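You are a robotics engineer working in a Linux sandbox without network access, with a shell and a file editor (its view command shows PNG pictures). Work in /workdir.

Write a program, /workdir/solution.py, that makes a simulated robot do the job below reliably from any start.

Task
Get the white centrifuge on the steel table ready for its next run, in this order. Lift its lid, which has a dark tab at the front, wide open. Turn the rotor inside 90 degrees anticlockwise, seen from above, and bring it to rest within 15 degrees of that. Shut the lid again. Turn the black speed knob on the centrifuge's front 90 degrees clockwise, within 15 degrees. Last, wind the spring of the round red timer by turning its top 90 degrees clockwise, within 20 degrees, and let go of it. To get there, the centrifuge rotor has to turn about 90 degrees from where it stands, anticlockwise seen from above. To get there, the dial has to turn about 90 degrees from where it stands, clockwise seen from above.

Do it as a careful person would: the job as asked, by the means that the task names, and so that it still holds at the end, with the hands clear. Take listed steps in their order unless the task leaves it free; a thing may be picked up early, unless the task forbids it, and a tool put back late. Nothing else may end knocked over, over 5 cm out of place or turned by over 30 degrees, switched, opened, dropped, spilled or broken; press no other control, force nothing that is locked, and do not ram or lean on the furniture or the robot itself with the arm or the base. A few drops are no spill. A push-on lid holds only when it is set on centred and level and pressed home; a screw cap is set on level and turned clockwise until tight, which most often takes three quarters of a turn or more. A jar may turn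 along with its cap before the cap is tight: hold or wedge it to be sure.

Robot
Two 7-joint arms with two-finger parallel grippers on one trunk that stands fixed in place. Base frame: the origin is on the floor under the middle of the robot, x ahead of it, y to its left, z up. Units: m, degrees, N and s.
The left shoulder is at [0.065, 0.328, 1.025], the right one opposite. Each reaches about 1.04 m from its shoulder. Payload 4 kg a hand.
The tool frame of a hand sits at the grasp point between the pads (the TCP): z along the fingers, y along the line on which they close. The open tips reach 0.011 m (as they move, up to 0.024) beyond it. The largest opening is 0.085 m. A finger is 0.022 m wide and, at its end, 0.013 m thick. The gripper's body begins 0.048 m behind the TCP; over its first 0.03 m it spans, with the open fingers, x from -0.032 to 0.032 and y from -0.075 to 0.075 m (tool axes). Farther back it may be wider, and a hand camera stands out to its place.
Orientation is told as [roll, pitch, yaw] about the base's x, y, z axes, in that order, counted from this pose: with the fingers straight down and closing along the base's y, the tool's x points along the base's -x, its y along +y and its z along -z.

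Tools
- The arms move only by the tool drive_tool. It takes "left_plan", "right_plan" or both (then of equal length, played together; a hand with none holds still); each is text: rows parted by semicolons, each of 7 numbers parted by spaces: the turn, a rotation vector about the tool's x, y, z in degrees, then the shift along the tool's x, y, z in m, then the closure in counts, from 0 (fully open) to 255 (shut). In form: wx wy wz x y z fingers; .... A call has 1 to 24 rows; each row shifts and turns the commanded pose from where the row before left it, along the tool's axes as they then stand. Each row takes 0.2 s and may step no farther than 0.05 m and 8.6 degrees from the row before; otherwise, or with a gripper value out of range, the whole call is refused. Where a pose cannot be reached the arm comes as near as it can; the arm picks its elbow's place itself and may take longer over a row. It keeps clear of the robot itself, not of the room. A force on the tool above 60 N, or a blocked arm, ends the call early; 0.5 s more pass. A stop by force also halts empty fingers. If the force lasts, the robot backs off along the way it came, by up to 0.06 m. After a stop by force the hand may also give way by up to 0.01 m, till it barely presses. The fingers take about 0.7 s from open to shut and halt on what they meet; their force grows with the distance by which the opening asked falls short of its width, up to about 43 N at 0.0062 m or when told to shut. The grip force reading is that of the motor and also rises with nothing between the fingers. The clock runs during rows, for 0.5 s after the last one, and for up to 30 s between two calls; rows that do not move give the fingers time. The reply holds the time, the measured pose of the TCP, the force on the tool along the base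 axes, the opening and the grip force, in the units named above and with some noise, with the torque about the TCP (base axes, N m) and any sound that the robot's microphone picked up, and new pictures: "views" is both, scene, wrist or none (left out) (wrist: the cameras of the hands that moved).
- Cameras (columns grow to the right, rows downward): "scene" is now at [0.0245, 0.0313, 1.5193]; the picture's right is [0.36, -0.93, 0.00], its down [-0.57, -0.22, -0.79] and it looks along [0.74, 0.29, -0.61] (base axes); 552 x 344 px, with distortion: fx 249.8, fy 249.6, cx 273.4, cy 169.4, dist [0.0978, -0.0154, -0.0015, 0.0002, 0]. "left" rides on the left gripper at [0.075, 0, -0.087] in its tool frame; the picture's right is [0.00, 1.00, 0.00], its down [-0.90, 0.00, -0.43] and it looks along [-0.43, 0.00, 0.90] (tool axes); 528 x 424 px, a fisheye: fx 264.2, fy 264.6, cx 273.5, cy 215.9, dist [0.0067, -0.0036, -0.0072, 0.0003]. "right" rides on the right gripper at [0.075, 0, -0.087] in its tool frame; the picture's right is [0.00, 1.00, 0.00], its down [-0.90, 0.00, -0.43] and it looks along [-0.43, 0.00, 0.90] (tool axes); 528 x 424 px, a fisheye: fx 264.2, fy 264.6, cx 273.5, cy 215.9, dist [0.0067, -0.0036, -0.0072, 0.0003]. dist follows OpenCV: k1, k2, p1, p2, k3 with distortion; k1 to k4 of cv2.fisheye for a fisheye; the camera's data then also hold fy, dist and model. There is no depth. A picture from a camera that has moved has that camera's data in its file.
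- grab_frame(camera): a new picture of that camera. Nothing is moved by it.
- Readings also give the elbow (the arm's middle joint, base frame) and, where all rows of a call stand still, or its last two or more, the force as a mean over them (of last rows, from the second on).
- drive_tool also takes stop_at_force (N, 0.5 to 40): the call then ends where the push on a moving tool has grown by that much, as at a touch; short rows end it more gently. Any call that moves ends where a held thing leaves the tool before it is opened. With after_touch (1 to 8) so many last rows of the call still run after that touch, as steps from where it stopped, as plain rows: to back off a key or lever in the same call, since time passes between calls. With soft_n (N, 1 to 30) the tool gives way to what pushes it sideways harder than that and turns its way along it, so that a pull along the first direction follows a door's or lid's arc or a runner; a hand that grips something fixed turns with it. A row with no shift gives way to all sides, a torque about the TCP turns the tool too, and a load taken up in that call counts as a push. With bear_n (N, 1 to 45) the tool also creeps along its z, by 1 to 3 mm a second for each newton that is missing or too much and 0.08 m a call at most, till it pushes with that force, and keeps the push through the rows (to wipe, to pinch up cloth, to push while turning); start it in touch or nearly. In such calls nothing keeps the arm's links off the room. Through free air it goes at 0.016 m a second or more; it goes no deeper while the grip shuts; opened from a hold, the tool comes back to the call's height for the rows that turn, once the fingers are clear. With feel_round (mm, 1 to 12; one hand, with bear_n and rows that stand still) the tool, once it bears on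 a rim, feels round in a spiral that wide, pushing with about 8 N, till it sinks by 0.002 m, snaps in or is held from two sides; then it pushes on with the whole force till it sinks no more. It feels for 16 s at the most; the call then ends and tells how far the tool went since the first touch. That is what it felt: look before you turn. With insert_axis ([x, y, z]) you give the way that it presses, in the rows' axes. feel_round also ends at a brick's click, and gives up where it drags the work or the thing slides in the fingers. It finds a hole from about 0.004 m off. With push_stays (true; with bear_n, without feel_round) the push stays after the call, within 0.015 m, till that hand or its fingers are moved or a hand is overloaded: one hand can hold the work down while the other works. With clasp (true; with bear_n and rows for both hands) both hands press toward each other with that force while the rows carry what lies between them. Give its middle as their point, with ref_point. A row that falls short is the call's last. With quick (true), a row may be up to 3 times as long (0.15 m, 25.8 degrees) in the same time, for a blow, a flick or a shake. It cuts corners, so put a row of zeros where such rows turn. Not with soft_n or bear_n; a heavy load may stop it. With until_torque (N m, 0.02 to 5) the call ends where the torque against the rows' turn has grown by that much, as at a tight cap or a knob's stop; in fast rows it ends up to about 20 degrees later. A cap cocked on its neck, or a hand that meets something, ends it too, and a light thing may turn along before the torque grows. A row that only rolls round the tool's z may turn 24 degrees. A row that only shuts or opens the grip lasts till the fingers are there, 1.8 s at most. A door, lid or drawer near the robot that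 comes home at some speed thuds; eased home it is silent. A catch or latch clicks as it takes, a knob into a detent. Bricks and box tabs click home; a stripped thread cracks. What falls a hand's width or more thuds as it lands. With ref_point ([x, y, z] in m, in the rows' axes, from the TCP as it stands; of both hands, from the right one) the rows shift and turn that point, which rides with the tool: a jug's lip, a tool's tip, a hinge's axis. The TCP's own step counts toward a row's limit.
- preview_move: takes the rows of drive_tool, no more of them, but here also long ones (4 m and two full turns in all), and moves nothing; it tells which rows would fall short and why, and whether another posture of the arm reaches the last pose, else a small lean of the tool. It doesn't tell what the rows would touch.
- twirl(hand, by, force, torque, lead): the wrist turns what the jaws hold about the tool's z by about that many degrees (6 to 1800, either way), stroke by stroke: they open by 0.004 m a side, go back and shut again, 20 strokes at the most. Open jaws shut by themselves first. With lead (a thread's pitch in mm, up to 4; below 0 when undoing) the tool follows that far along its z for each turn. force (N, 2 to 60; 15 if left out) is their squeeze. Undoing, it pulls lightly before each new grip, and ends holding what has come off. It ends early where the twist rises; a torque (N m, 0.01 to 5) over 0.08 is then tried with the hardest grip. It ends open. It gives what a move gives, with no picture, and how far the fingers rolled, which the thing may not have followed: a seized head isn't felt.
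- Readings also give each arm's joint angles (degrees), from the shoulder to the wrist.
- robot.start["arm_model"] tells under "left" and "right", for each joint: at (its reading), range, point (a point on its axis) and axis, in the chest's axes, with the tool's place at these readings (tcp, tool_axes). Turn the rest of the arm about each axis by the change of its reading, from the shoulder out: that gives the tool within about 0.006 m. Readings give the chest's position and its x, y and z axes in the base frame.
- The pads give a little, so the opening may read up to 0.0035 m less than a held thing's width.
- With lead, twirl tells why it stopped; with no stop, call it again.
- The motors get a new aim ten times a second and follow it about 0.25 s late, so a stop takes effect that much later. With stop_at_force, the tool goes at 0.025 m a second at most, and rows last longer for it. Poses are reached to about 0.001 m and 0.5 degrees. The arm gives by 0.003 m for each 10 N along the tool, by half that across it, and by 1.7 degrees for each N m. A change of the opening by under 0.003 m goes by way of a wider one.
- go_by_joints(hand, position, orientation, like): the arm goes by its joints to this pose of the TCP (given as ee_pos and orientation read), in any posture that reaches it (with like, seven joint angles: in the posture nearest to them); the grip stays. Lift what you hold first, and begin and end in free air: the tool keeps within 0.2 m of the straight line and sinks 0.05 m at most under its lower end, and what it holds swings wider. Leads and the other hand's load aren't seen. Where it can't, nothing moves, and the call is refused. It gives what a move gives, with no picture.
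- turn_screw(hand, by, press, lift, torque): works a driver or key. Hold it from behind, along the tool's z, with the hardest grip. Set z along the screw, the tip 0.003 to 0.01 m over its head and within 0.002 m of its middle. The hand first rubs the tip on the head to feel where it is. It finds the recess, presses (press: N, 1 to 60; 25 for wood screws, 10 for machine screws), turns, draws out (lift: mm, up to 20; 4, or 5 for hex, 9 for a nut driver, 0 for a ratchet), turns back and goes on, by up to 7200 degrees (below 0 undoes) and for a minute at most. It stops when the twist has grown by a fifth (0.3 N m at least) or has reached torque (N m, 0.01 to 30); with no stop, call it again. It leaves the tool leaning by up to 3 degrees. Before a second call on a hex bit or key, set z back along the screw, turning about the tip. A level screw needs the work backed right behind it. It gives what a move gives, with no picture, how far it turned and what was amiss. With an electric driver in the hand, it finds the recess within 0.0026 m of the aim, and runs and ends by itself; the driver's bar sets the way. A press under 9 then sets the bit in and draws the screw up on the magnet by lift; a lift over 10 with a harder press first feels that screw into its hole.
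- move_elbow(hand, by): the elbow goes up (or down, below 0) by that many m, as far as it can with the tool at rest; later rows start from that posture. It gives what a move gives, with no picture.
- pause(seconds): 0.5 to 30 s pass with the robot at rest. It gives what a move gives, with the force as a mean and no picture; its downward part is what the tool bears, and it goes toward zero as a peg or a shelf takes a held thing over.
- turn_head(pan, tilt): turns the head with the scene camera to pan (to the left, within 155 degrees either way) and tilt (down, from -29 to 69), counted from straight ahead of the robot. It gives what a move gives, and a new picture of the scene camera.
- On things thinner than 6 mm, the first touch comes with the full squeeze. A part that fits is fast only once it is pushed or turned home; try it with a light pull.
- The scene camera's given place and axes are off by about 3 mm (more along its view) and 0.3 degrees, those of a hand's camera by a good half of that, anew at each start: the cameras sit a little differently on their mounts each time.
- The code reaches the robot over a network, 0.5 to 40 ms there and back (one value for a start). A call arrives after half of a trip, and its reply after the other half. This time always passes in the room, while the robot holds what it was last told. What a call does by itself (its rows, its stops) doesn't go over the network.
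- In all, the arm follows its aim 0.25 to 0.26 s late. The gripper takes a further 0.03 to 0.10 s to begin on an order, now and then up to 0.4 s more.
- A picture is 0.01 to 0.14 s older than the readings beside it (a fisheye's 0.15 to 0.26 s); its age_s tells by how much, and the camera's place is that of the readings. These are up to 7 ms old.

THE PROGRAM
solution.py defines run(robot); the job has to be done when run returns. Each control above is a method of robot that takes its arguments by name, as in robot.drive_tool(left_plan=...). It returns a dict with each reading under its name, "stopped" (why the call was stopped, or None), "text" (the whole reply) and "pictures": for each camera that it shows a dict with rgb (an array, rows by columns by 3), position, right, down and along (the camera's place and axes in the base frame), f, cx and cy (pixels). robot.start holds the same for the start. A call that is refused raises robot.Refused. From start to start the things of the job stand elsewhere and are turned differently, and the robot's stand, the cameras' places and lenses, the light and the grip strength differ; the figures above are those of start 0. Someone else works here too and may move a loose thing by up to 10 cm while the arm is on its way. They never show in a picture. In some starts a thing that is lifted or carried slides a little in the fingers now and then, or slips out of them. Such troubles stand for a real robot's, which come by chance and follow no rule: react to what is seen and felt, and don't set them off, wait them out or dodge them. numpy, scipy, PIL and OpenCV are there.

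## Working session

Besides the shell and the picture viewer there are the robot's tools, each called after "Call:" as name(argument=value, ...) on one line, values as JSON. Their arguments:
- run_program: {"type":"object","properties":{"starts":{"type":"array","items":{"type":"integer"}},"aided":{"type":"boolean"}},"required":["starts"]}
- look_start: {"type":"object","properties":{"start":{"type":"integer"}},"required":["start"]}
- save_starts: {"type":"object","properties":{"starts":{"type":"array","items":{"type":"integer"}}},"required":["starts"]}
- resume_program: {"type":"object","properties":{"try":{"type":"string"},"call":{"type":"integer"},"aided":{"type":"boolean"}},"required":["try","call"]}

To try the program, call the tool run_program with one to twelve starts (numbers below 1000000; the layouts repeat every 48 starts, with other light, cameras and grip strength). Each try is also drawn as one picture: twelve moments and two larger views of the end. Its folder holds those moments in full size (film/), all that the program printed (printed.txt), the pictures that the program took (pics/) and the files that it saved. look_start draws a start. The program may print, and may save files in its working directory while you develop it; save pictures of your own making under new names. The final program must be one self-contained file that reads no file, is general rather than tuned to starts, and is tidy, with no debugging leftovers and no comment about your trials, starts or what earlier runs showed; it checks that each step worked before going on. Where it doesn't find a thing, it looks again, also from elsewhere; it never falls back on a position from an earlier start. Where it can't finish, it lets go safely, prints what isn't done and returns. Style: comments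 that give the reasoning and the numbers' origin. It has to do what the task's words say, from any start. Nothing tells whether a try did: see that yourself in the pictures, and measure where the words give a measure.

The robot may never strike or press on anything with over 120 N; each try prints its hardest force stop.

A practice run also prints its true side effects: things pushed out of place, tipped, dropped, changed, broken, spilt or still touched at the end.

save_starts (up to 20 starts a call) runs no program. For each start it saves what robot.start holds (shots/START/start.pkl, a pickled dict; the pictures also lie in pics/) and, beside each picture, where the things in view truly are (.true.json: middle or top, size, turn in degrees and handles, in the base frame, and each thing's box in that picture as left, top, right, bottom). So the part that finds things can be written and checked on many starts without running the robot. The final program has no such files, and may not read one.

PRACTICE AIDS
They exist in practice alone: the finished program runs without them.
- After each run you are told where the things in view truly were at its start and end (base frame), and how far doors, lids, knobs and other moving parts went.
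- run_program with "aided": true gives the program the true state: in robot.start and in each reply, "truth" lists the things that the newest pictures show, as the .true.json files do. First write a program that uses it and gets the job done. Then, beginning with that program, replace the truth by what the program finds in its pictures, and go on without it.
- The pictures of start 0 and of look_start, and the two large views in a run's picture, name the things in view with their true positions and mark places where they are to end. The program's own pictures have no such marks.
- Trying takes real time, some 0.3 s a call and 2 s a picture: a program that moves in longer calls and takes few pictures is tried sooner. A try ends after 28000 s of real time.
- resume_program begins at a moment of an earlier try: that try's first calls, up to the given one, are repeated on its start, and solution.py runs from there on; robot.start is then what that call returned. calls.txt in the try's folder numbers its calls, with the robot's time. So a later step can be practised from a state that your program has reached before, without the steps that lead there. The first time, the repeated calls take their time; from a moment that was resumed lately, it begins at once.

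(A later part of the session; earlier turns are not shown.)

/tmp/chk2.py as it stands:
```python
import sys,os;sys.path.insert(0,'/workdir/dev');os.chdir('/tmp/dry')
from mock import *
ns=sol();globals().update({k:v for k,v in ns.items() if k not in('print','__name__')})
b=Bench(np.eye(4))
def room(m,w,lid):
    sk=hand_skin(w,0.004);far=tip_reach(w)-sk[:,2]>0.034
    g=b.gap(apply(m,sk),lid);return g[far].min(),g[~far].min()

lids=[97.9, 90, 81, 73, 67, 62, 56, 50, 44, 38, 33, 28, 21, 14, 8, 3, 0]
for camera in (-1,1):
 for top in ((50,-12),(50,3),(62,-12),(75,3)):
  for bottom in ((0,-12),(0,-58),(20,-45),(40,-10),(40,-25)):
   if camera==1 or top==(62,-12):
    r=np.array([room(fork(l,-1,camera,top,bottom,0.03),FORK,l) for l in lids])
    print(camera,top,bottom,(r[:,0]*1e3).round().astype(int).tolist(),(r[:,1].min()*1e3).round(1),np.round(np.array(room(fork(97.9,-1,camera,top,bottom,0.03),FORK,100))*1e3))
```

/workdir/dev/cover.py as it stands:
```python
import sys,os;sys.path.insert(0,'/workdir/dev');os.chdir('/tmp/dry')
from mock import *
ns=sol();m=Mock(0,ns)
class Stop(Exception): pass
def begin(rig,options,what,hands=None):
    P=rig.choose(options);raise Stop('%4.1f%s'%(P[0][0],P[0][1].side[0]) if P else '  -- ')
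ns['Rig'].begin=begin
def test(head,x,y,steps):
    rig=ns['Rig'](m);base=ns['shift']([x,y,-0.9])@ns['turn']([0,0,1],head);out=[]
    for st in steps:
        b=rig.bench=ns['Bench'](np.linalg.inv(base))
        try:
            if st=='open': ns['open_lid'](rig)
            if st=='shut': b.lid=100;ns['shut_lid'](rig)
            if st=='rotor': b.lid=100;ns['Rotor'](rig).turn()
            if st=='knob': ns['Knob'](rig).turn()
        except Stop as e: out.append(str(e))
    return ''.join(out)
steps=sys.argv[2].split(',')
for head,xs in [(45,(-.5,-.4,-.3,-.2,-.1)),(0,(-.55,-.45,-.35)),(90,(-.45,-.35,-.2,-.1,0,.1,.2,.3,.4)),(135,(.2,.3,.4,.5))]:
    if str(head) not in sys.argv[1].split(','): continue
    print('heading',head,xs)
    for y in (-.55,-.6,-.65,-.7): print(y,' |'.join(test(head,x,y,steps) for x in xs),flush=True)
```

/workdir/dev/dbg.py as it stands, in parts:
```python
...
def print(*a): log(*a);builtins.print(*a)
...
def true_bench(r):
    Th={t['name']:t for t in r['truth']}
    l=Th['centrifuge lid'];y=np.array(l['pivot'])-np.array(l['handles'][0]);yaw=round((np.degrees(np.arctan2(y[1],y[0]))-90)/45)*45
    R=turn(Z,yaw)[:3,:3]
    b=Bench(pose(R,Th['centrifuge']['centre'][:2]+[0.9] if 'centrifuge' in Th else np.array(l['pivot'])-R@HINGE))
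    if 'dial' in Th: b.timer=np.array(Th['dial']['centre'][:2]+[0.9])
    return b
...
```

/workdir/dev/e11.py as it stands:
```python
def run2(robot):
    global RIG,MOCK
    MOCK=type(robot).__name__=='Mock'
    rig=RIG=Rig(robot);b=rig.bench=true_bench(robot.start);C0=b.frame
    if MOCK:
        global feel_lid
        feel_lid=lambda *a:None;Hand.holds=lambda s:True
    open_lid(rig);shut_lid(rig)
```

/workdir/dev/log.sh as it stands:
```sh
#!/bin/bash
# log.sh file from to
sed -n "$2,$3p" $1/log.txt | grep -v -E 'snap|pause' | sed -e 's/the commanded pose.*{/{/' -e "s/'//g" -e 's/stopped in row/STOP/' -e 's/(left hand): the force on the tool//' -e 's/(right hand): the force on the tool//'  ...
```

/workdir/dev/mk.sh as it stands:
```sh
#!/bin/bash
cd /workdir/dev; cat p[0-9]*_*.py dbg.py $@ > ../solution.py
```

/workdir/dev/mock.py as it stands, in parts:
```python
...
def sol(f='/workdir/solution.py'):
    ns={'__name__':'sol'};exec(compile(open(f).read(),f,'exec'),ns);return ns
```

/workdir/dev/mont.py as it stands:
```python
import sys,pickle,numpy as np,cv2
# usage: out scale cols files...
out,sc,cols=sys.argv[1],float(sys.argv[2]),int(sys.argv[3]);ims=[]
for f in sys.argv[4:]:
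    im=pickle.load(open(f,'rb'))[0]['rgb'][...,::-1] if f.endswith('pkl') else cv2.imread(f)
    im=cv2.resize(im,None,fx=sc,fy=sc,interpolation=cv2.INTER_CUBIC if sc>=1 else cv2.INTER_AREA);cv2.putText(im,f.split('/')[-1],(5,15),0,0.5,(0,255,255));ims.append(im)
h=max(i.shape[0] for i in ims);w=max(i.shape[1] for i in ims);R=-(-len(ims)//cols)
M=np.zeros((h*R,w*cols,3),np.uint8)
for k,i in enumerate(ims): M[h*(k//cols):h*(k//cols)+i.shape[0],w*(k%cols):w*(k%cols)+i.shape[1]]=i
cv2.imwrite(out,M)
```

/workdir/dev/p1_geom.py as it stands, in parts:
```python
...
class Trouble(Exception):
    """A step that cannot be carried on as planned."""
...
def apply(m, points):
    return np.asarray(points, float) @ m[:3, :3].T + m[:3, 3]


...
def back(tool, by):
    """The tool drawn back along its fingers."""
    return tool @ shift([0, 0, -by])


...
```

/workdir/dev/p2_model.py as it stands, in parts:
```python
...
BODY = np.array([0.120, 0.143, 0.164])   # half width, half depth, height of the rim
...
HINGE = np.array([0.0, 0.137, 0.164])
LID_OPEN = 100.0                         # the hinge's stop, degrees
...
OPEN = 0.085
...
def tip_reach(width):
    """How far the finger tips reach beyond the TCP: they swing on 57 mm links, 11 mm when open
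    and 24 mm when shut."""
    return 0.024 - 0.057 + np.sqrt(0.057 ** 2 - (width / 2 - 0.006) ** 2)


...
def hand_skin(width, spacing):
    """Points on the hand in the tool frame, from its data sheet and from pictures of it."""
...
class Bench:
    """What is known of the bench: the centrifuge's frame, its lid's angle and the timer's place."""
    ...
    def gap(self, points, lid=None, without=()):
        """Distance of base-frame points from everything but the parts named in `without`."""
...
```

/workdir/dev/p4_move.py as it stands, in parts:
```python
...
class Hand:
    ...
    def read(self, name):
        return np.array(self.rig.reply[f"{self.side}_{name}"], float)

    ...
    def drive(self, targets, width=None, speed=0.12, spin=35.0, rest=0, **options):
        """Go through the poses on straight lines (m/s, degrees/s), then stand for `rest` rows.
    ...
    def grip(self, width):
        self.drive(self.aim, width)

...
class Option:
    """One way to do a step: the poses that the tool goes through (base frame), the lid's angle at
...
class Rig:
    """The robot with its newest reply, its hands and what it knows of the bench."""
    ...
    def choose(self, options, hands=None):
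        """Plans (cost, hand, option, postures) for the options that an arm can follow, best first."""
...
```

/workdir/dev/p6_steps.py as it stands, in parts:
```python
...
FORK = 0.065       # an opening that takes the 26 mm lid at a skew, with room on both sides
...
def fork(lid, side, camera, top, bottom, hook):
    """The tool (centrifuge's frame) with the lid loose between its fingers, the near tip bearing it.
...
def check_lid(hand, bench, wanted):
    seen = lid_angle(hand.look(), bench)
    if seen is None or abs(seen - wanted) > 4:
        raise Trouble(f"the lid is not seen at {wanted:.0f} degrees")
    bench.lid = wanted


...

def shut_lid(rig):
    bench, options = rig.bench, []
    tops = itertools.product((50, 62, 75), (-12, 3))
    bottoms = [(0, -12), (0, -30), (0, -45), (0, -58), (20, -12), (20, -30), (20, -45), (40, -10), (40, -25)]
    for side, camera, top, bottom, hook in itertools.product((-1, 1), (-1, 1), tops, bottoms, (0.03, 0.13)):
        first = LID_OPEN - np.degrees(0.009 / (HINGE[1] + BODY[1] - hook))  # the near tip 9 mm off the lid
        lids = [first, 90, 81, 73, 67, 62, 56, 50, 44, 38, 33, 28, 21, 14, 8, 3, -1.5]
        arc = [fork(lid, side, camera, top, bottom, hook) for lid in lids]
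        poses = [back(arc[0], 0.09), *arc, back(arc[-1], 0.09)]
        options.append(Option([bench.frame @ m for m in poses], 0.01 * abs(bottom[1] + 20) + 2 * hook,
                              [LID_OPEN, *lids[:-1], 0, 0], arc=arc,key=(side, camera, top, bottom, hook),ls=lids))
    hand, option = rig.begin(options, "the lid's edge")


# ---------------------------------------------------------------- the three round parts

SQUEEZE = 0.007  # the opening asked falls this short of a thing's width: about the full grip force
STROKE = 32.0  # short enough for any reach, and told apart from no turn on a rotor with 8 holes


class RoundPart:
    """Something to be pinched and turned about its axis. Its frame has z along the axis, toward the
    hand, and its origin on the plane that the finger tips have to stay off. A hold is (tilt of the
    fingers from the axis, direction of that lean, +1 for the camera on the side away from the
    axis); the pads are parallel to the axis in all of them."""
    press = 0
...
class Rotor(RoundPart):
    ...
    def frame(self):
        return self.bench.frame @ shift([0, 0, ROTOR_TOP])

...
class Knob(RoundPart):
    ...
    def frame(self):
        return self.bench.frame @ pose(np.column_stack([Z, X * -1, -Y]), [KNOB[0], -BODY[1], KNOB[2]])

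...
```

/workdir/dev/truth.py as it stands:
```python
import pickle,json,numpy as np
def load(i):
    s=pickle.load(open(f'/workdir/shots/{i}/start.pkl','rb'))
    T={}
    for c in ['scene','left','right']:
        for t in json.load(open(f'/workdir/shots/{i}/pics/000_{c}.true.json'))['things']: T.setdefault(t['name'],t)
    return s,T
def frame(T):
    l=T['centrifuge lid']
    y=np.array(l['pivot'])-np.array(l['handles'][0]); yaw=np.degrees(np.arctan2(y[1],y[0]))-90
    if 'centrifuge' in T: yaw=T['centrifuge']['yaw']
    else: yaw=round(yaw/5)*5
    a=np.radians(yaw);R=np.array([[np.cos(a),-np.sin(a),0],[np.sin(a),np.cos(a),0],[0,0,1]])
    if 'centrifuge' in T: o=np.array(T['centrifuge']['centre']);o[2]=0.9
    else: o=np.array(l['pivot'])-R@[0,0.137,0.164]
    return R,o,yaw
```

```bash
cd /workdir/dev; python3 - <<'EOF'
s=open('p6_steps.py').read()
a=s.index("def shut_lid(rig):");b=s.index("# ---------------------------------------------------------------- the three round parts")
s=s[:a]+'''def shut_lid(rig):
    bench, options = rig.bench, []
    tops = itertools.product((58, 72), (-12, 3))
    bottoms = [(0, -12), (0, -30), (0, -45), (0, -58), (20, -12), (20, -30), (20, -45), (35, -10), (35, -25)]
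    for side, camera, top, bottom, hook in itertools.product((-1, 1), (-1, 1), tops, bottoms, (0.03, 0.13)):
        first = LID_OPEN - np.degrees(0.009 / (HINGE[1] + BODY[1] - hook))  # the near tip 9 mm off the lid
        lids = [first, 90, 81, 73, 67, 62, 56, 50, 44, 38, 33, 28, 21, 14, 8, 2.5, -1.5]
        arc = [bench.frame @ fork(lid, side, camera, top, bottom, hook) for lid in lids]
        options.append(Option([back(arc[0], 0.09), *arc, back(arc[-1], 0.09)], 0.01 * abs(bottom[1] + 20) + 2 * hook,
                              [LID_OPEN, *lids[:-1], 0, 0], arc=arc, hold=(side, camera, top, bottom, hook)))
    hand, option = rig.begin(options, "the lid's edge")
    hand.grip(OPEN)
    check_lid(hand, bench, LID_OPEN)
    hand.grip(FORK)
    hand.drive(back(option.arc[0], 0.04))
    if not hand.drive(option.arc[0], stop_at_force=10):
        raise Trouble("the fingers met something on their way round the lid's edge")
    hand.drive(option.arc[:-1], speed=0.07, spin=25)
    hand.drive(option.arc[-1], speed=0.008)  # eased home
    hand.drive(option.way[-1])
    hand.grip(OPEN)
    check_lid(hand, bench, 0)


'''+s[b:]
open('p6_steps.py','w').write(s)
EOF
./mk.sh stub.py e11.py; mkdir -p /tmp/dry; (timeout 550 python3 cover.py 45,0,135 shut > /tmp/c1.txt 2>&1 &) ; timeout 550 python3 cover.py 90 shut > /tmp/c2.txt 2>&1; sleep 5; cat /tmp/c1.txt /tmp/c2.txt; python3 - <<'EOF'
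import sys;sys.path.insert(0,'/workdir/dev')
from truth import *
for i in range(36):
    s,T=load(i);R,o,yaw=frame(T);b=-R.T@o
    print(i,round(-yaw),b[:2].round(2),end=' | ')
EOF
```

```text
heading 45 (-0.5, -0.4, -0.3, -0.2, -0.1)
-0.55  1.5l | 2.0l | 1.3l | 2.4l | 2.0l
-0.6  1.3l | 1.7l | 1.3l | 2.1l | 1.7l
-0.65  1.3l | 2.2l | 1.3l | 1.7l | 1.7l
-0.7  1.4l | 1.9l | 1.8l | 1.8l | 1.6l
heading 0 (-0.55, -0.45, -0.35)
-0.55  1.3l | 3.0l | 3.0l
-0.6  1.3l | 2.0l | 2.7l
-0.65  1.3l | 2.4l | 2.4l
-0.7  1.4l | 1.8l | 2.1l
heading 90 (-0.45, -0.35, -0.2, -0.1, 0, 0.1, 0.2, 0.3, 0.4)
-0.55  1.4r | 2.0l | 2.3l | 2.7l | 2.7l | 2.5r | 2.7r | 2.4r | 3.3r
-0.6  1.5r | 2.2l | 2.5l | 2.3l | 2.5l | 2.6r | 2.5r | 3.1r | 2.6l
-0.65  1.7r | 2.4r | 2.3l | 2.2l | 2.4l | 3.4r | 3.2r | 3.5r | 3.4l
-0.7  2.3r |  --  | 2.7l | 2.4l | 2.3l | 2.1l | 4.1r |  --  |  -- 
0 45 [-0.35 -0.6 ] | 1 45 [-0.4 -0.6] | 2 45 [-0.4 -0.6] | 3 45 [-0.4 -0.6] | 4 90 [-0.35 -0.55] | 5 45 [-0.45 -0.55] | 6 45 [-0.35 -0.55] | 7 90 [-0.4 -0.6] | 8 45 [-0.4  -0.65] | 9 90 [-0.4  -0.65] | 10 90 [ 0.1 -0.6] | 11 90 [-0.4 -0.6] | 12 45 [-0.4 -0.6] | 13 45 [-0.4  -0.65] | 14 90 [-0.4  -0.65] | 15 45 [-0.4 -0.6] | 16 90 [-0.4 -0.6] | 17 90 [ 0.15 -0.65] | 18 45 [-0.4  -0.55] | 19 0 [-0.45 -0.6 ] | 20 45 [-0.3 -0.6] | 21 45 [-0.4 -0.6] | 22 90 [-0.  -0.6] | 23 45 [-0.35 -0.55] | 24 45 [-0.35 -0.55] | 25 90 [-0.4  -0.55] | 26 45 [-0.45 -0.55] | 27 90 [ 0.15 -0.65] | 28 45 [-0.4  -0.65] | 29 90 [ 0.1 -0.7] | 30 90 [ 0.3 -0.6] | 31 45 [-0.35 -0.55] | 32 45 [-0.2 -0.6] | 33 90 [-0.4  -0.65] | 34 45 [-0.4  -0.65] | 35 45 [-0.4 -0.6] | 
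```

Call:
run_program(starts=[0,4,19,10,29,30], aided=true)

```text
start 0: the program ran to its end; ended at 87 s after 43 calls; force stops 0; side effects: none; picture: runs/025_start0/film.png
truly, at the start (base frame, m): centrifuge lid middle [0.671, 0.176, 1.076], turned to -0.0 degrees (shut 0.0, open 100.0); centrifuge speed knob middle [0.587, 0.05, 0.932], turned to 0.0 degrees (shut 0.0, open 270.0); dial middle [0.572, -0.039, 0.948], turned to 0.0 degrees (shut 0.0, open 355.0); centrifuge middle [0.673, 0.178, 0.98], turned -45.0 degrees; lab timer middle [0.572, -0.039, 0.917], turned 169.0 degrees
truly, at the end (base frame, m): centrifuge lid middle [0.671, 0.176, 1.076], turned to -0.0 degrees (shut 0.0, open 100.0); centrifuge speed knob middle [0.587, 0.05, 0.932], turned to 0.0 degrees (shut 0.0, open 270.0); dial middle [0.572, -0.039, 0.948], turned to 0.0 degrees (shut 0.0, open 355.0); lab timer middle [0.572, -0.039, 0.917], turned 169.0 degrees; centrifuge power button middle [0.63, 0.016, 0.926], slid to -0.0 (shut 0.0, open 0.002); centrifuge middle [0.673, 0.178, 0.98], turned -45.0 degrees
truly, parts that move: centrifuge lid turns from 0 (shut) to 100 (open) degrees: -0 at the start, -0 to 100 on the way, -0 at the end; centrifuge speed knob turns from 0 (shut) to 270 (open) degrees: 0 at the start, 0 to 0 on the way, 0 at the end; dial turns from 0 (shut) to 355 (open) degrees: 0 at the start, 0 to 0 on the way, 0 at the end; centrifuge power button slides from 0 (shut) to 2 (open) mm: -0 at the start, -0 to -0 on the way, -0 at the end; centrifuge rotor turns from 0 (shut) to 180 (open) degrees: -0 at the start, -0 to -0 on the way, -0 at the end

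start 4: the program ran to its end; ended at 92 s after 44 calls; force stops 0; side effects: none; picture: runs/025_start4/film.png
truly, at the start (base frame, m): centrifuge lid middle [0.549, -0.35, 1.076], turned to -0.0 degrees (shut 0.0, open 100.0); centrifuge speed knob middle [0.401, -0.38, 0.932], turned to 0.0 degrees (shut 0.0, open 270.0); dial middle [0.338, -0.32, 0.948], turned to 0.0 degrees (shut 0.0, open 355.0); lab timer middle [0.338, -0.32, 0.917], turned -69.0 degrees; centrifuge power button middle [0.407, -0.434, 0.926], slid to -0.0 (shut 0.0, open 0.002); centrifuge middle [0.552, -0.35, 0.98], turned -90.0 degrees
truly, at the end (base frame, m): centrifuge lid middle [0.549, -0.35, 1.076], turned to -0.0 degrees (shut 0.0, open 100.0); centrifuge speed knob middle [0.401, -0.38, 0.932], turned to 0.0 degrees (shut 0.0, open 270.0); dial middle [0.338, -0.32, 0.948], turned to 0.0 degrees (shut 0.0, open 355.0); lab timer middle [0.338, -0.32, 0.917], turned -69.0 degrees; centrifuge power button middle [0.407, -0.434, 0.926], slid to -0.0 (shut 0.0, open 0.002); centrifuge middle [0.552, -0.35, 0.98], turned -90.0 degrees
truly, parts that move: centrifuge lid turns from 0 (shut) to 100 (open) degrees: -0 at the start, -0 to 100 on the way, -0 at the end; centrifuge speed knob turns from 0 (shut) to 270 (open) degrees: 0 at the start, 0 to 0 on the way, 0 at the end; dial turns from 0 (shut) to 355 (open) degrees: 0 at the start, 0 to 0 on the way, 0 at the end; centrifuge power button slides from 0 (shut) to 2 (open) mm: -0 at the start, -0 to -0 on the way, -0 at the end; lab balance tare button slides from 0 (shut) to 2 (open) mm: -0 at the start, -0 to -0 on the way, -0 at the end; centrifuge rotor turns from 0 (shut) to 180 (open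) degrees: 0 at the start, 0 to 0 on the way, -0 at the end

start 19: the program ran to its end; ended at 74 s after 40 calls; force stops 0; side effects: none; picture: runs/025_start19/film.png
truly, at the start (base frame, m): centrifuge lid middle [0.45, 0.599, 1.076], turned to -0.0 degrees (shut 0.0, open 100.0); centrifuge speed knob middle [0.48, 0.451, 0.932], turned to 0.0 degrees (shut 0.0, open 270.0); dial middle [0.684, 0.359, 0.948], turned to 0.0 degrees (shut 0.0, open 355.0); centrifuge middle [0.45, 0.602, 0.98], turned 0.0 degrees; centrifuge plug middle [0.35, 0.938, 1.1], turned 0.0 degrees; centrifuge cord middle [0.376, 0.87, 0.943]
truly, at the end (base frame, m): centrifuge lid middle [0.45, 0.599, 1.076], turned to -0.0 degrees (shut 0.0, open 100.0); centrifuge speed knob middle [0.48, 0.451, 0.932], turned to 0.0 degrees (shut 0.0, open 270.0); dial middle [0.684, 0.359, 0.948], turned to 0.0 degrees (shut 0.0, open 355.0); centrifuge power button middle [0.534, 0.457, 0.926], slid to -0.0 (shut 0.0, open 0.002); centrifuge middle [0.45, 0.602, 0.98], turned 0.0 degrees; lab timer middle [0.684, 0.359, 0.917], turned -81.0 degrees
truly, parts that move: centrifuge lid turns from 0 (shut) to 100 (open) degrees: -0 at the start, -0 to 100 on the way, -0 at the end; centrifuge speed knob turns from 0 (shut) to 270 (open) degrees: 0 at the start, 0 to 0 on the way, 0 at the end; dial turns from 0 (shut) to 355 (open) degrees: 0 at the start, 0 to 0 on the way, 0 at the end; centrifuge power button slides from 0 (shut) to 2 (open) mm: -0 at the start, -0 to -0 on the way, -0 at the end; centrifuge rotor turns from 0 (shut) to 180 (open) degrees: 0 at the start, 0 to 0 on the way, 0 at the end

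start 10: the program ran to its end; ended at 85 s after 40 calls; force stops 0; side effects: none; picture: runs/025_start10/film.png
truly, at the start (base frame, m): centrifuge lid middle [0.599, 0.1, 1.076], turned to -0.0 degrees (shut 0.0, open 100.0); centrifuge speed knob middle [0.451, 0.07, 0.932], turned to 0.0 degrees (shut 0.0, open 270.0); dial middle [0.553, -0.127, 0.948], turned to 0.0 degrees (shut 0.0, open 355.0); lab balance tare button middle [0.501, -0.51, 0.961], slid to -0.0 (shut 0.0, open 0.002); balance pan middle [0.621, -0.45, 0.993], turned -90.0 degrees; lab balance side door middle [0.62, -0.551, 1.092], slid to 0.0 (shut 0.0, open 0.108); bottle cap middle [0.4, -0.67, 1.069], turned -90.0 degrees; lab timer middle [0.553, -0.127, 0.917], turned 145.0 degrees; centrifuge middle [0.602, 0.1, 0.98], turned -90.0 degrees; waste bottle middle [0.4, -0.67, 0.988], turned -90.0 degrees; centrifuge power button middle [0.457, 0.016, 0.926], slid to -0.0 (shut 0.0, open 0.002)
truly, at the end (base frame, m): centrifuge lid middle [0.599, 0.1, 1.076], turned to -0.0 degrees (shut 0.0, open 100.0); centrifuge speed knob middle [0.451, 0.07, 0.932], turned to 0.0 degrees (shut 0.0, open 270.0); dial middle [0.553, -0.127, 0.948], turned to 0.0 degrees (shut 0.0, open 355.0); centrifuge power button middle [0.457, 0.016, 0.926], slid to -0.0 (shut 0.0, open 0.002); centrifuge middle [0.602, 0.1, 0.98], turned -90.0 degrees; lab timer middle [0.553, -0.127, 0.917], turned 145.0 degrees
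truly, parts that move: centrifuge lid turns from 0 (shut) to 100 (open) degrees: -0 at the start, -0 to 100 on the way, -0 at the end; centrifuge speed knob turns from 0 (shut) to 270 (open) degrees: 0 at the start, 0 to 0 on the way, 0 at the end; dial turns from 0 (shut) to 355 (open) degrees: 0 at the start, 0 to 0 on the way, 0 at the end; lab balance tare button slides from 0 (shut) to 2 (open) mm: -0 at the start, -0 to -0 on the way, -0 at the end; lab balance side door slides from 0 (shut) to 108 (open) mm: 0 at the start, 0 to 0 on the way, 0 at the end; centrifuge power button slides from 0 (shut) to 2 (open) mm: -0 at the start, -0 to -0 on the way, -0 at the end

start 29: the program ran to its end; ended at 76 s after 41 calls; force stops 0; side effects: none; picture: runs/025_start29/film.png
truly, at the start (base frame, m): centrifuge lid middle [0.699, 0.1, 1.076], turned to -0.0 degrees (shut 0.0, open 100.0); centrifuge speed knob middle [0.551, 0.07, 0.932], turned to 0.0 degrees (shut 0.0, open 270.0); dial middle [0.855, -0.11, 0.948], turned to 0.0 degrees (shut 0.0, open 355.0); lab balance tare button middle [0.601, -0.51, 0.961], slid to -0.0 (shut 0.0, open 0.002); bottle cap middle [0.5, -0.67, 1.069], turned -90.0 degrees; balance pan middle [0.721, -0.45, 0.993], turned -90.0 degrees; waste bottle middle [0.5, -0.67, 0.988], turned -90.0 degrees; lab balance side door middle [0.72, -0.551, 1.092], slid to 0.0 (shut 0.0, open 0.108); centrifuge power button middle [0.557, 0.016, 0.926], slid to -0.0 (shut 0.0, open 0.002); centrifuge middle [0.702, 0.1, 0.98], turned -90.0 degrees
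truly, at the end (base frame, m): centrifuge lid middle [0.699, 0.1, 1.076], turned to -0.0 degrees (shut 0.0, open 100.0); centrifuge speed knob middle [0.551, 0.07, 0.932], turned to 0.0 degrees (shut 0.0, open 270.0); dial middle [0.855, -0.11, 0.948], turned to 0.0 degrees (shut 0.0, open 355.0); centrifuge power button middle [0.557, 0.016, 0.926], slid to -0.0 (shut 0.0, open 0.002); centrifuge middle [0.702, 0.1, 0.98], turned -90.0 degrees; lab balance tare button middle [0.601, -0.51, 0.961], slid to -0.0 (shut 0.0, open 0.002); bottle cap middle [0.5, -0.67, 1.069], turned -90.0 degrees; balance pan middle [0.721, -0.45, 0.993], turned -90.0 degrees; waste bottle middle [0.5, -0.67, 0.988], turned -90.0 degrees; lab balance side door middle [0.72, -0.551, 1.092], slid to 0.0 (shut 0.0, open 0.108)
truly, parts that move: centrifuge lid turns from 0 (shut) to 100 (open) degrees: -0 at the start, -0 to 100 on the way, -0 at the end; centrifuge speed knob turns from 0 (shut) to 270 (open) degrees: 0 at the start, 0 to 0 on the way, 0 at the end; dial turns from 0 (shut) to 355 (open) degrees: 0 at the start, 0 to 0 on the way, 0 at the end; lab balance tare button slides from 0 (shut) to 2 (open) mm: -0 at the start, -0 to -0 on the way, -0 at the end; lab balance side door slides from 0 (shut) to 108 (open) mm: 0 at the start, 0 to 0 on the way, 0 at the end; centrifuge power button slides from 0 (shut) to 2 (open) mm: -0 at the start, -0 to -0 on the way, -0 at the end; centrifuge rotor turns from 0 (shut) to 180 (open) degrees: -0 at the start, -0 to -0 on the way, -0 at the end

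start 30: the program ran to its end; ended at 81 s after 43 calls; force stops 0; side effects: none; picture: runs/025_start30/film.png
truly, at the start (base frame, m): centrifuge lid middle [0.599, 0.3, 1.076], turned to -0.0 degrees (shut 0.0, open 100.0); centrifuge speed knob middle [0.451, 0.27, 0.932], turned to 0.0 degrees (shut 0.0, open 270.0); dial middle [0.64, 0.112, 0.948], turned to 0.0 degrees (shut 0.0, open 355.0); bottle cap middle [0.4, -0.47, 1.069], turned -90.0 degrees; waste bottle middle [0.4, -0.47, 0.988], turned -90.0 degrees; lab balance tare button middle [0.501, -0.31, 0.961], slid to -0.0 (shut 0.0, open 0.002); lab balance side door middle [0.62, -0.351, 1.092], slid to 0.0 (shut 0.0, open 0.108); centrifuge power button middle [0.457, 0.216, 0.926], slid to -0.0 (shut 0.0, open 0.002); centrifuge middle [0.602, 0.3, 0.98], turned -90.0 degrees; balance pan middle [0.621, -0.25, 0.993], turned -90.0 degrees; stirrer plate heat dial middle [0.463, -0.605, 0.95], turned to 270.0 degrees (shut 270.0, open 0.0); lab timer middle [0.64, 0.112, 0.917], turned -169.0 degrees; stirrer plate stir dial middle [0.463, -0.695, 0.95], turned to 0.0 degrees (shut 0.0, open 180.0); stirrer plate middle [0.605, -0.65, 0.95], turned -90.0 degrees
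truly, at the end (base frame, m): centrifuge lid middle [0.599, 0.3, 1.076], turned to -0.0 degrees (shut 0.0, open 100.0); centrifuge speed knob middle [0.451, 0.27, 0.932], turned to 0.0 degrees (shut 0.0, open 270.0); dial middle [0.64, 0.112, 0.948], turned to 0.0 degrees (shut 0.0, open 355.0); centrifuge power button middle [0.457, 0.216, 0.926], slid to -0.0 (shut 0.0, open 0.002); centrifuge middle [0.602, 0.3, 0.98], turned -90.0 degrees; lab timer middle [0.64, 0.112, 0.917], turned -169.0 degrees
truly, parts that move: centrifuge lid turns from 0 (shut) to 100 (open) degrees: -0 at the start, -0 to 100 on the way, -0 at the end; centrifuge speed knob turns from 0 (shut) to 270 (open) degrees: 0 at the start, 0 to 0 on the way, 0 at the end; dial turns from 0 (shut) to 355 (open) degrees: 0 at the start, 0 to 0 on the way, 0 at the end; lab balance tare button slides from 0 (shut) to 2 (open) mm: -0 at the start, -0 to -0 on the way, -0 at the end; lab balance side door slides from 0 (shut) to 108 (open) mm: 0 at the start, 0 to 0 on the way, 0 at the end; centrifuge power button slides from 0 (shut) to 2 (open) mm: -0 at the start, -0 to -0 on the way, -0 at the end; stirrer plate heat dial turns from 270 (shut) to 0 (open) degrees: 270 at the start, 270 to 270 on the way, 270 at the end; stirrer plate stir dial turns from 0 (shut) to 180 (open) degrees: 0 at the start, 0 to 0 on the way, 0 at the end
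```

```bash
cd /workdir/runs; for s in 0 4 19 10 29 30; do echo == $s; grep -h -E 'thud|click|sound|PLAN|TROUBLE|REFUSED' 025_start$s/log.txt | cut -c1-200; done; ../dev/log.sh 025_start19 20 70 200
```

```text
== 0
PLAN park right
PLAN the lid's tab left [array([-0.  ,  0.91, -0.42]), array([-0.  ,  0.97, -0.26])] 24 options 2.9s cost 0.0
PLAN the lid's edge left (-1, -1, (58, -12), (35, -25), 0.03) 288 options 2.2s cost 0.1
== 4
PLAN the lid's tab right [array([ 0.  ,  0.5 , -0.87]), array([ 0.  ,  0.97, -0.26])] 24 options 1.5s cost 0.7
PLAN park right
PLAN the lid's edge left (-1, -1, (58, -12), (35, -25), 0.13) 288 options 2.2s cost 0.3
== 19
PLAN the lid's tab left [array([ 0.  ,  0.91, -0.42]), array([ 0.,  1., -0.])] 24 options 0.6s cost 0.1
PLAN the lid's edge left (-1, -1, (58, -12), (20, -30), 0.03) 288 options 3.0s cost 0.2
== 10
PLAN the lid's tab left [array([ 0.  ,  0.62, -0.79]), array([ 0.  ,  0.97, -0.26])] 24 options 2.8s cost 0.5
PLAN park left
PLAN the lid's edge right (1, 1, (58, 3), (20, -30), 0.03) 288 options 2.5s cost 0.2
== 29
PLAN the lid's tab left [array([ 0.  ,  0.71, -0.71]), array([ 0.  ,  0.97, -0.26])] 24 options 1.6s cost 0.4
PLAN the lid's edge left (-1, 1, (58, 3), (20, -45), 0.13) 288 options 1.6s cost 0.5
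== 30
PLAN the lid's tab left [array([ 0.  ,  0.5 , -0.87]), array([ 0.  ,  0.97, -0.26])] 24 options 1.4s cost 0.7
PLAN park left
PLAN the lid's edge right (1, 1, (58, -12), (35, -10), 0.13) 288 options 2.3s cost 0.4
#19 dr l t36 [  0.6  61.4 419.1] F [-0.6  0.1  1. ] M [ 0.   -0.02  0.02] w85.0 g0 [-133, -42, -86, 96, 49, 40, -92]  {lid: 100.0, knob: 0.0, dial: 0.0}
#22 go l t43 [-16.3  37.2 511.3] F [0.2 0.5 0.7] M [0.04 0.01 0.05] w85.0 g0 [-95, -14, -72, 93, 70, 52, -84] dq0 {lid: 100.0, knob: 0.0, dial: 0.0}
#23 go l t45 [-65.4  13.7 520. ] F [1. 1. 1.] M [-0.05  0.03  0.03] w85.0 g0 [-69, -21, -41, 97, 55, 45, -58] dq0 {lid: 100.0, knob: 0.0, dial: 0.0}
#24 go l t47 [-128.2   15.5  531.6] F [ 1.1 -0.3 -0.2] M [ 0.   -0.01  0.04] w85.0 g0 [-44, -28, -10, 100, 40, 38, -30] dq0 {lid: 100.0, knob: 0.0, dial: 0.0}
#25 go l t49 [-177.5   62.2  511.7] F [ 0.7  0.  -0.1] M [ 0.01 -0.01  0.03] w85.0 g0 [-17, -36, 22, 104, 24, 31, -3] dq0 {lid: 100.0, knob: 0.0, dial: 0.0}
#26 go l t52 [-178.   142.6  427.3] F [ 0.1 -0.2  1.2] M [0.01 0.01 0.04] w85.0 g0 [9, -43, 54, 108, 8, 23, 24] dq0 {lid: 100.0, knob: 0.0, dial: 0.0}
#27 dr l t52 [-177.9  142.5  427.4] F [0.8 0.5 0.3] M [ 0.   -0.02  0.01] w85.0 g0 [9, -43, 53, 108, 8, 23, 24]  {lid: 100.0, knob: 0.0, dial: 0.0}
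PLAN the lids edge left (-1, -1, (58, -12), (20, -30), 0.03) 288 options 3.0s cost 0.2
#28 dr l t53 [-177.9  142.5  427.4] F [ 0.3  0.3 -0.2] M [ 0.    0.   -0.02] w85.0 g0 [9, -43, 53, 108, 8, 23, 24]  {lid: 100.0, knob: 0.0, dial: 0.0}
#31 dr l t55 [-177.9  142.5  427.4] F [-0.2 -0.3  0.4] M [ 0.01  0.   -0.02] w65.2 g0 [9, -43, 53, 108, 8, 23, 24]  {lid: 100.0, rotor: 0.0, knob: 0.0, dial: 0.0}
#32 dr l t56 [-136.3  168.3  418. ] F [-1.  -0.8 -0.4] M [-0.03  0.02  0.01] w65.2 g0 [17, -39, 60, 107, 8, 18, 24]  {lid: 100.0, rotor: 0.0, knob: 0.0, dial: 0.0}
#33 dr l t58 [-102.4  190.5  408.6] F [0.4 0.5 0.4] M [-0.01  0.    0.  ] w65.2 g0 [25, -37, 67, 105, 8, 14, 24]  {lid: 100.0, rotor: 0.0, knob: 0.0, dial: 0.0}
#34 dr l t63 [-59.  -51.9 384.2] F [-1.  -1.6 -1. ] M [-0.07 -0.02  0.01] w65.7 g0 [-52, -26, -29, 112, 37, 37, 10]  {lid: 44.2, rotor: 0.0, knob: 0.0, dial: 0.0}
#35 dr l t68 [  -0.9 -150.2  212.6] F [ 0.4 -0.9 -1.2] M [-0.02 -0.06 -0.04] w65.7 g1 [-100, -26, -98, 113, 42, 50, -9]  {lid: 2.4, rotor: 0.0, knob: 0.0, dial: 0.0, timer: ([0.684, 0.359], -81.0, 0)}
#36 dr l t71 [   1.1 -151.1  191.6] F [-0.3 -0.5 -0.7] M [-0.01  0.02  0.01] w65.2 g0 [-102, -28, -100, 115, 41, 47, -9]  {lid: -0.0, rotor: 0.0, knob: 0.0, dial: 0.0, timer: ([0.684, 0.359], -81.0, 0
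#37 dr l t72 [ -26.  -225.7  236.4] F [ 0.   0.  -0.7] M [ 0.   -0.01 -0.02] w65.2 g0 [-87, -26, -98, 108, 37, 65, -8]  {lid: -0.0, rotor: 0.0, knob: 0.0, dial: 0.0, timer: ([0.684, 0.359], -81.0, 0)}
#38 dr l t73 [ -25.9 -225.9  236.4] F [-0.5 -0.2 -0.3] M [-0.03  0.01  0.03] w85.2 g0 [-87, -26, -98, 108, 37, 65, -8]  {lid: -0.0, rotor: 0.0, knob: 0.0, dial: 0.0, timer: ([0.684, 0.359], -81.0, 0)}
```

```bash
cd /workdir/dev; sed -i 's/bottoms, (0.03, 0.13))/bottoms, (0.03, 0.13, 0.19))/; s/tops = itertools.product((58, 72), (-12, 3))/tops = itertools.product((56, 72), (-12, 3))/' p6_steps.py; ./mk.sh stub.py e11.py; cat > /tmp/cv.py <<'EOF'
import sys;sys.argv=['x','none','shut']
exec(open('/workdir/dev/cover.py').read())
for x,y in [(-.35,-.7),(-.4,-.7),(-.3,-.7),(.2,-.7),(.3,-.7),(.35,-.7),(.4,-.7),(.4,-.65),(.35,-.65),(0.1,-0.75),(0,-0.75)]:
    print(x,y,test(90,x,y,['open','shut','rotor','knob']),flush=True)
EOF
python3 /tmp/cv.py; cat > e13.py <<'EOF'
def run2(robot):
    global RIG
    rig=RIG=Rig(robot);b=rig.bench=true_bench(robot.start)
    for plan in ("0 0 0 0 0 0.02 0; 0 0 20 0 0 -0.05 0","0 0 0 0 0 -0.1 0; 0 0 0 -0.5 0 0 0; 0 0 0 -0.4 0 0 0; 0 0 0 0.9 0 0 0","0 0 170 0 0 0 0;0 0 170 0 0 0 0;0 0 170 0 0 0 0","0 90 0 0 0 0 0;0 60 0 0 0 0 0"):
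        r=robot.preview_move(left_plan=plan);print({k:v for k,v in r.items() if k!='truth'})
EOF
./mk.sh stub.py e13.py
```

```text
-0.35 -0.7  1.5r 3.0r 1.9r 2.8r
-0.4 -0.7  1.5r 1.9r 2.0r 2.8r
-0.3 -0.7  1.6r 2.8l 1.9r 2.6r
0.2 -0.7  1.6l 5.3l 2.2l 2.1r
0.3 -0.7  1.6l 3.0l 1.9l 2.5r
0.35 -0.7  1.5l  --  1.9l 2.6l
0.4 -0.7  1.5l  --  2.0l 2.7l
0.4 -0.65  1.6l 3.8l 1.5l 4.2l
0.35 -0.65  1.7l 3.1l 1.6l 3.2r
0.1 -0.75  1.6l 3.0l 2.8l 1.8l
0 -0.75  1.7l 2.4l 3.3l 1.8r
```

Call:
run_program(starts=[0], aided=true)

```text
start 0: the program ran to its end; ended at 0 s after 4 calls; force stops 0; side effects: none; picture: runs/026_start0/film.png
truly, at the start (base frame, m): centrifuge lid middle [0.671, 0.176, 1.076], turned to -0.0 degrees (shut 0.0, open 100.0); centrifuge speed knob middle [0.587, 0.05, 0.932], turned to 0.0 degrees (shut 0.0, open 270.0); dial middle [0.572, -0.039, 0.948], turned to 0.0 degrees (shut 0.0, open 355.0); centrifuge middle [0.673, 0.178, 0.98], turned -45.0 degrees; lab timer middle [0.572, -0.039, 0.917], turned 169.0 degrees
truly, at the end (base frame, m): centrifuge lid middle [0.671, 0.176, 1.076], turned to -0.0 degrees (shut 0.0, open 100.0); centrifuge speed knob middle [0.587, 0.05, 0.932], turned to 0.0 degrees (shut 0.0, open 270.0); dial middle [0.572, -0.039, 0.948], turned to 0.0 degrees (shut 0.0, open 355.0); centrifuge middle [0.673, 0.178, 0.98], turned -45.0 degrees; lab timer middle [0.572, -0.039, 0.917], turned 169.0 degrees
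truly, parts that move: centrifuge lid turns from 0 (shut) to 100 (open) degrees: -0 at the start, -0 to -0 on the way, -0 at the end; centrifuge speed knob turns from 0 (shut) to 270 (open) degrees: 0 at the start, 0 to 0 on the way, 0 at the end; dial turns from 0 (shut) to 355 (open) degrees: 0 at the start, 0 to 0 on the way, 0 at the end
{'stopped': None, 'text': 'every row is in reach', 'every row is in reach': '', 'pictures': {}}
{'stopped': None, 'text': 'left hand would fall short: row 2, 3, 4 (row 2: joint 6, 7 at its end (1 is at the shoulder); short by 0.328 m and 0.0 degrees; another posture of the arm reaches the last pose)', 'left hand would fall short': 'row 2, 3, 4 (row 2: joint 6, 7 at its end (1 is at the shoulder); short by 0.328 m and 0.0 degrees; another posture of the arm reaches the last pose)', 'pictures': {}}
{'stopped': None, 'text': 'left hand would fall short: row 1, 2, 3 (row 1: joint 6, 7 at its end (1 is at the shoulder); short by 0.001 m and 109.0 degrees; another posture of the arm reaches the last pose)', 'left hand would fall short': 'row 1, 2, 3 (row 1: joint 6, 7 at its end (1 is at the shoulder); short by 0.001 m and 109.0 degrees; another posture of the arm reaches the last pose)', 'pictures': {}}
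{'stopped': None, 'text': 'left hand would fall short: row 1, 2 (row 1: joint 6, 7 at its end (1 is at the shoulder); short by 0.001 m and 59.0 degrees; another posture of the arm reaches the last pose)', 'left hand would fall short': 'row 1, 2 (row 1: joint 6, 7 at its end (1 is at the shoulder); short by 0.001 m and 59.0 degrees; another posture of the arm reaches the last pose)', 'pictures': {}}
```

```bash
cd /workdir/dev; sed -i 's/tops = itertools.product((56, 72), (-12, 3))/tops = [(56, -12), (56, 3), (72, -12), (72, 3), (56, -25), (56, 15)]/' p6_steps.py;  ./mk.sh stub.py e11.py; cat > /tmp/cv.py <<'EOF'
import sys;sys.argv=['x','none','shut']
exec(open('/workdir/dev/cover.py').read())
import time
def begin(rig,options,what,hands=None):
    t=time.time();P=rig.choose(options);raise Stop('%4.1f%s %s %.1fs'%(P[0][0],P[0][1].side[0],P[0][2].hold,time.time()-t) if P else '  -- ')
ns['Rig'].begin=begin
for x,y in [(-.35,-.7),(-.4,-.7),(-.3,-.7),(.2,-.7),(.3,-.7),(.35,-.7),(.4,-.7),(.4,-.65),(.35,-.65),(0.1,-0.75),(0,-0.75)]:
    print(x,y,test(90,x,y,['shut']),flush=True)
EOF
python3 /tmp/cv.py; sed -i 's/for top in .*/for top in ((56,-12),(56,-25),(56,15)):/; s/for bottom in .*/for bottom in ((0,-12),(0,-58),(20,-45),(35,-10),(35,-25)):/' /tmp/chk2.py; python3 /tmp/chk2.py
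```

```text
-0.35 -0.7  2.7r (-1, 1, (56, 15), (20, -45), 0.19) 1.9s
-0.4 -0.7  1.9r (-1, 1, (56, 15), (20, -45), 0.19) 2.3s
-0.3 -0.7  2.7l (-1, 1, (56, 3), (20, -30), 0.19) 1.7s
0.2 -0.7  6.4l (-1, -1, (56, 15), (0, -30), 0.19) 1.6s
0.3 -0.7  3.5l (-1, -1, (56, 15), (35, -25), 0.19) 1.0s
0.35 -0.7   -- 
0.4 -0.7   -- 
0.4 -0.65  3.9l (1, -1, (56, -12), (0, -45), 0.13) 1.3s
0.35 -0.65  3.4l (-1, -1, (56, 15), (35, -25), 0.19) 1.0s
0.1 -0.75  3.0l (-1, -1, (56, 3), (35, -25), 0.19) 0.9s
0 -0.75  2.4l (-1, -1, (56, 15), (20, -30), 0.19) 1.3s
1 (56, -12) (0, -12) [7, 6, 5, 5, 9, 16, 18, 18, 19, 19, 19, 26, 25, 25, 25, 25, 24] -2.0 [12.  5.]
1 (56, -12) (0, -58) [7, 6, 5, 5, 8, 14, 11, 11, 14, 7, 14, 22, 20, 18, 16, 14, 13] -2.0 [12.  5.]
1 (56, -12) (20, -45) [7, 6, 5, 5, 9, 14, 11, 9, 12, 8, 14, 22, 21, 20, 18, 17, 16] -0.5 [12.  5.]
1 (56, -12) (35, -10) [7, 6, 5, 5, 10, 15, 15, 9, 13, 14, 14, 18, 18, 18, 18, 17, 17] -2.0 [12.  5.]
1 (56, -12) (35, -25) [7, 6, 5, 5, 10, 14, 13, 10, 9, 12, 11, 19, 19, 18, 17, 16, 15] -2.0 [12.  5.]
1 (56, -25) (0, -12) [2, 2, 1, 3, 8, 14, 15, 15, 18, 17, 19, 26, 25, 25, 25, 25, 24] -2.0 [6. 3.]
1 (56, -25) (0, -58) [2, 2, 1, 3, 9, 10, 8, 10, 12, 6, 14, 22, 20, 18, 16, 14, 13] -2.0 [6. 3.]
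1 (56, -25) (20, -45) [2, 2, 1, 3, 10, 10, 8, 7, 12, 8, 14, 22, 21, 20, 18, 17, 16] -0.4 [6. 3.]
1 (56, -25) (35, -10) [2, 2, 1, 3, 10, 12, 11, 10, 11, 14, 14, 18, 18, 18, 18, 17, 17] -2.0 [6. 3.]
1 (56, -25) (35, -25) [2, 2, 1, 3, 10, 10, 9, 7, 8, 11, 11, 19, 19, 18, 17, 16, 15] -2.0 [6. 3.]
1 (56, 15) (0, -12) [4, 5, 6, 8, 17, 22, 25, 21, 22, 22, 21, 26, 25, 25, 25, 25, 24] -2.0 [8. 9.]
1 (56, 15) (0, -58) [4, 5, 6, 8, 15, 18, 19, 15, 16, 8, 15, 22, 20, 18, 16, 14, 13] -2.0 [8. 9.]
1 (56, 15) (20, -45) [4, 5, 6, 8, 16, 19, 18, 14, 13, 10, 14, 23, 21, 20, 18, 17, 16] -1.1 [8. 9.]
1 (56, 15) (35, -10) [4, 5, 6, 8, 17, 21, 21, 11, 11, 16, 16, 18, 18, 18, 18, 17, 17] -2.0 [8. 9.]
1 (56, 15) (35, -25) [4, 5, 6, 8, 17, 20, 19, 9, 13, 14, 12, 18, 19, 18, 17, 16, 15] -2.0 [8. 9.]
```

```bash
cd /workdir/dev; sed -i 's/tops = \[(56, -12), (56, 3), (72, -12), (72, 3), (56, -25), (56, 15)\]/tops = [(56, -12), (56, 3), (72, -12), (72, 3), (56, 15)]/' p6_steps.py;  ./mk.sh stub.py e11.py; cat > /tmp/chk3.py <<'EOF'
import sys,os;sys.path.insert(0,'/workdir/dev');os.chdir('/tmp/dry')
from mock import *
ns=sol();globals().update({k:v for k,v in ns.items() if k not in('print','__name__')})
b=Bench(np.eye(4));res=[]
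tops = [(56, -12), (56, 3), (72, -12), (72, 3), (56, 15)]
bottoms = [(0, -12), (0, -30), (0, -45), (0, -58), (20, -12), (20, -30), (20, -45), (35, -10), (35, -25)]
sk=hand_skin(FORK,0.008);far=sk[tip_reach(FORK)-sk[:,2]>0.034]
for side, camera, top, bottom, hook in itertools.product((1,), (-1, 1), tops, bottoms, (0.03, 0.13,0.19)):
    lids=[97,90,81,73,70,67,64,62,59,56,50,44,38,33,28,21,14,8,2.5,0]
    g=[b.gap(apply(fork(l,side,camera,top,bottom,hook),far),l).min() for l in lids]
    g2=[b.gap(apply(fork(l,side,camera,top,bottom,hook),far),l,('lid','tab')).min() for l in lids]
    res.append((round(min(g)*1e3,1),lids[np.argmin(g)],round(min(g2)*1e3),camera,top,bottom,hook))
res.sort();print(*res[:14],sep='\n');print(sorted(r[2] for r in res)[:20])
EOF
python3 /tmp/chk3.py; python3 mont.py /tmp/m.png 0.9 3 $(for i in 0 4 10 19 29 32; do echo ../shots/$i/pics/000_scene.png; done) 
```

```text
(np.float64(0.1), 59, 31, -1, (56, -12), (0, -58), 0.19)
(np.float64(0.1), 59, 31, 1, (56, -12), (0, -58), 0.19)
(np.float64(2.6), 59, 37, -1, (56, -12), (0, -45), 0.19)
(np.float64(2.6), 59, 37, 1, (56, -12), (0, -45), 0.19)
(np.float64(2.8), 62, 31, -1, (56, -12), (0, -58), 0.13)
(np.float64(2.8), 62, 31, 1, (56, -12), (0, -58), 0.13)
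(np.float64(4.4), 97, 6, 1, (56, 15), (0, -58), 0.19)
(np.float64(4.4), 97, 6, 1, (56, 15), (0, -45), 0.19)
(np.float64(4.4), 97, 6, 1, (56, 15), (0, -30), 0.19)
(np.float64(4.4), 97, 6, 1, (56, 15), (0, -12), 0.19)
(np.float64(4.4), 97, 6, 1, (56, 15), (20, -45), 0.19)
(np.float64(4.4), 97, 6, 1, (56, 15), (20, -30), 0.19)
(np.float64(4.4), 97, 6, 1, (56, 15), (20, -12), 0.19)
(np.float64(4.4), 97, 6, 1, (56, 15), (35, -25), 0.19)
[6, 6, 6, 6, 6, 6, 6, 6, 6, 27, 27, 27, 27, 27, 27, 27, 27, 27, 31, 31]
```

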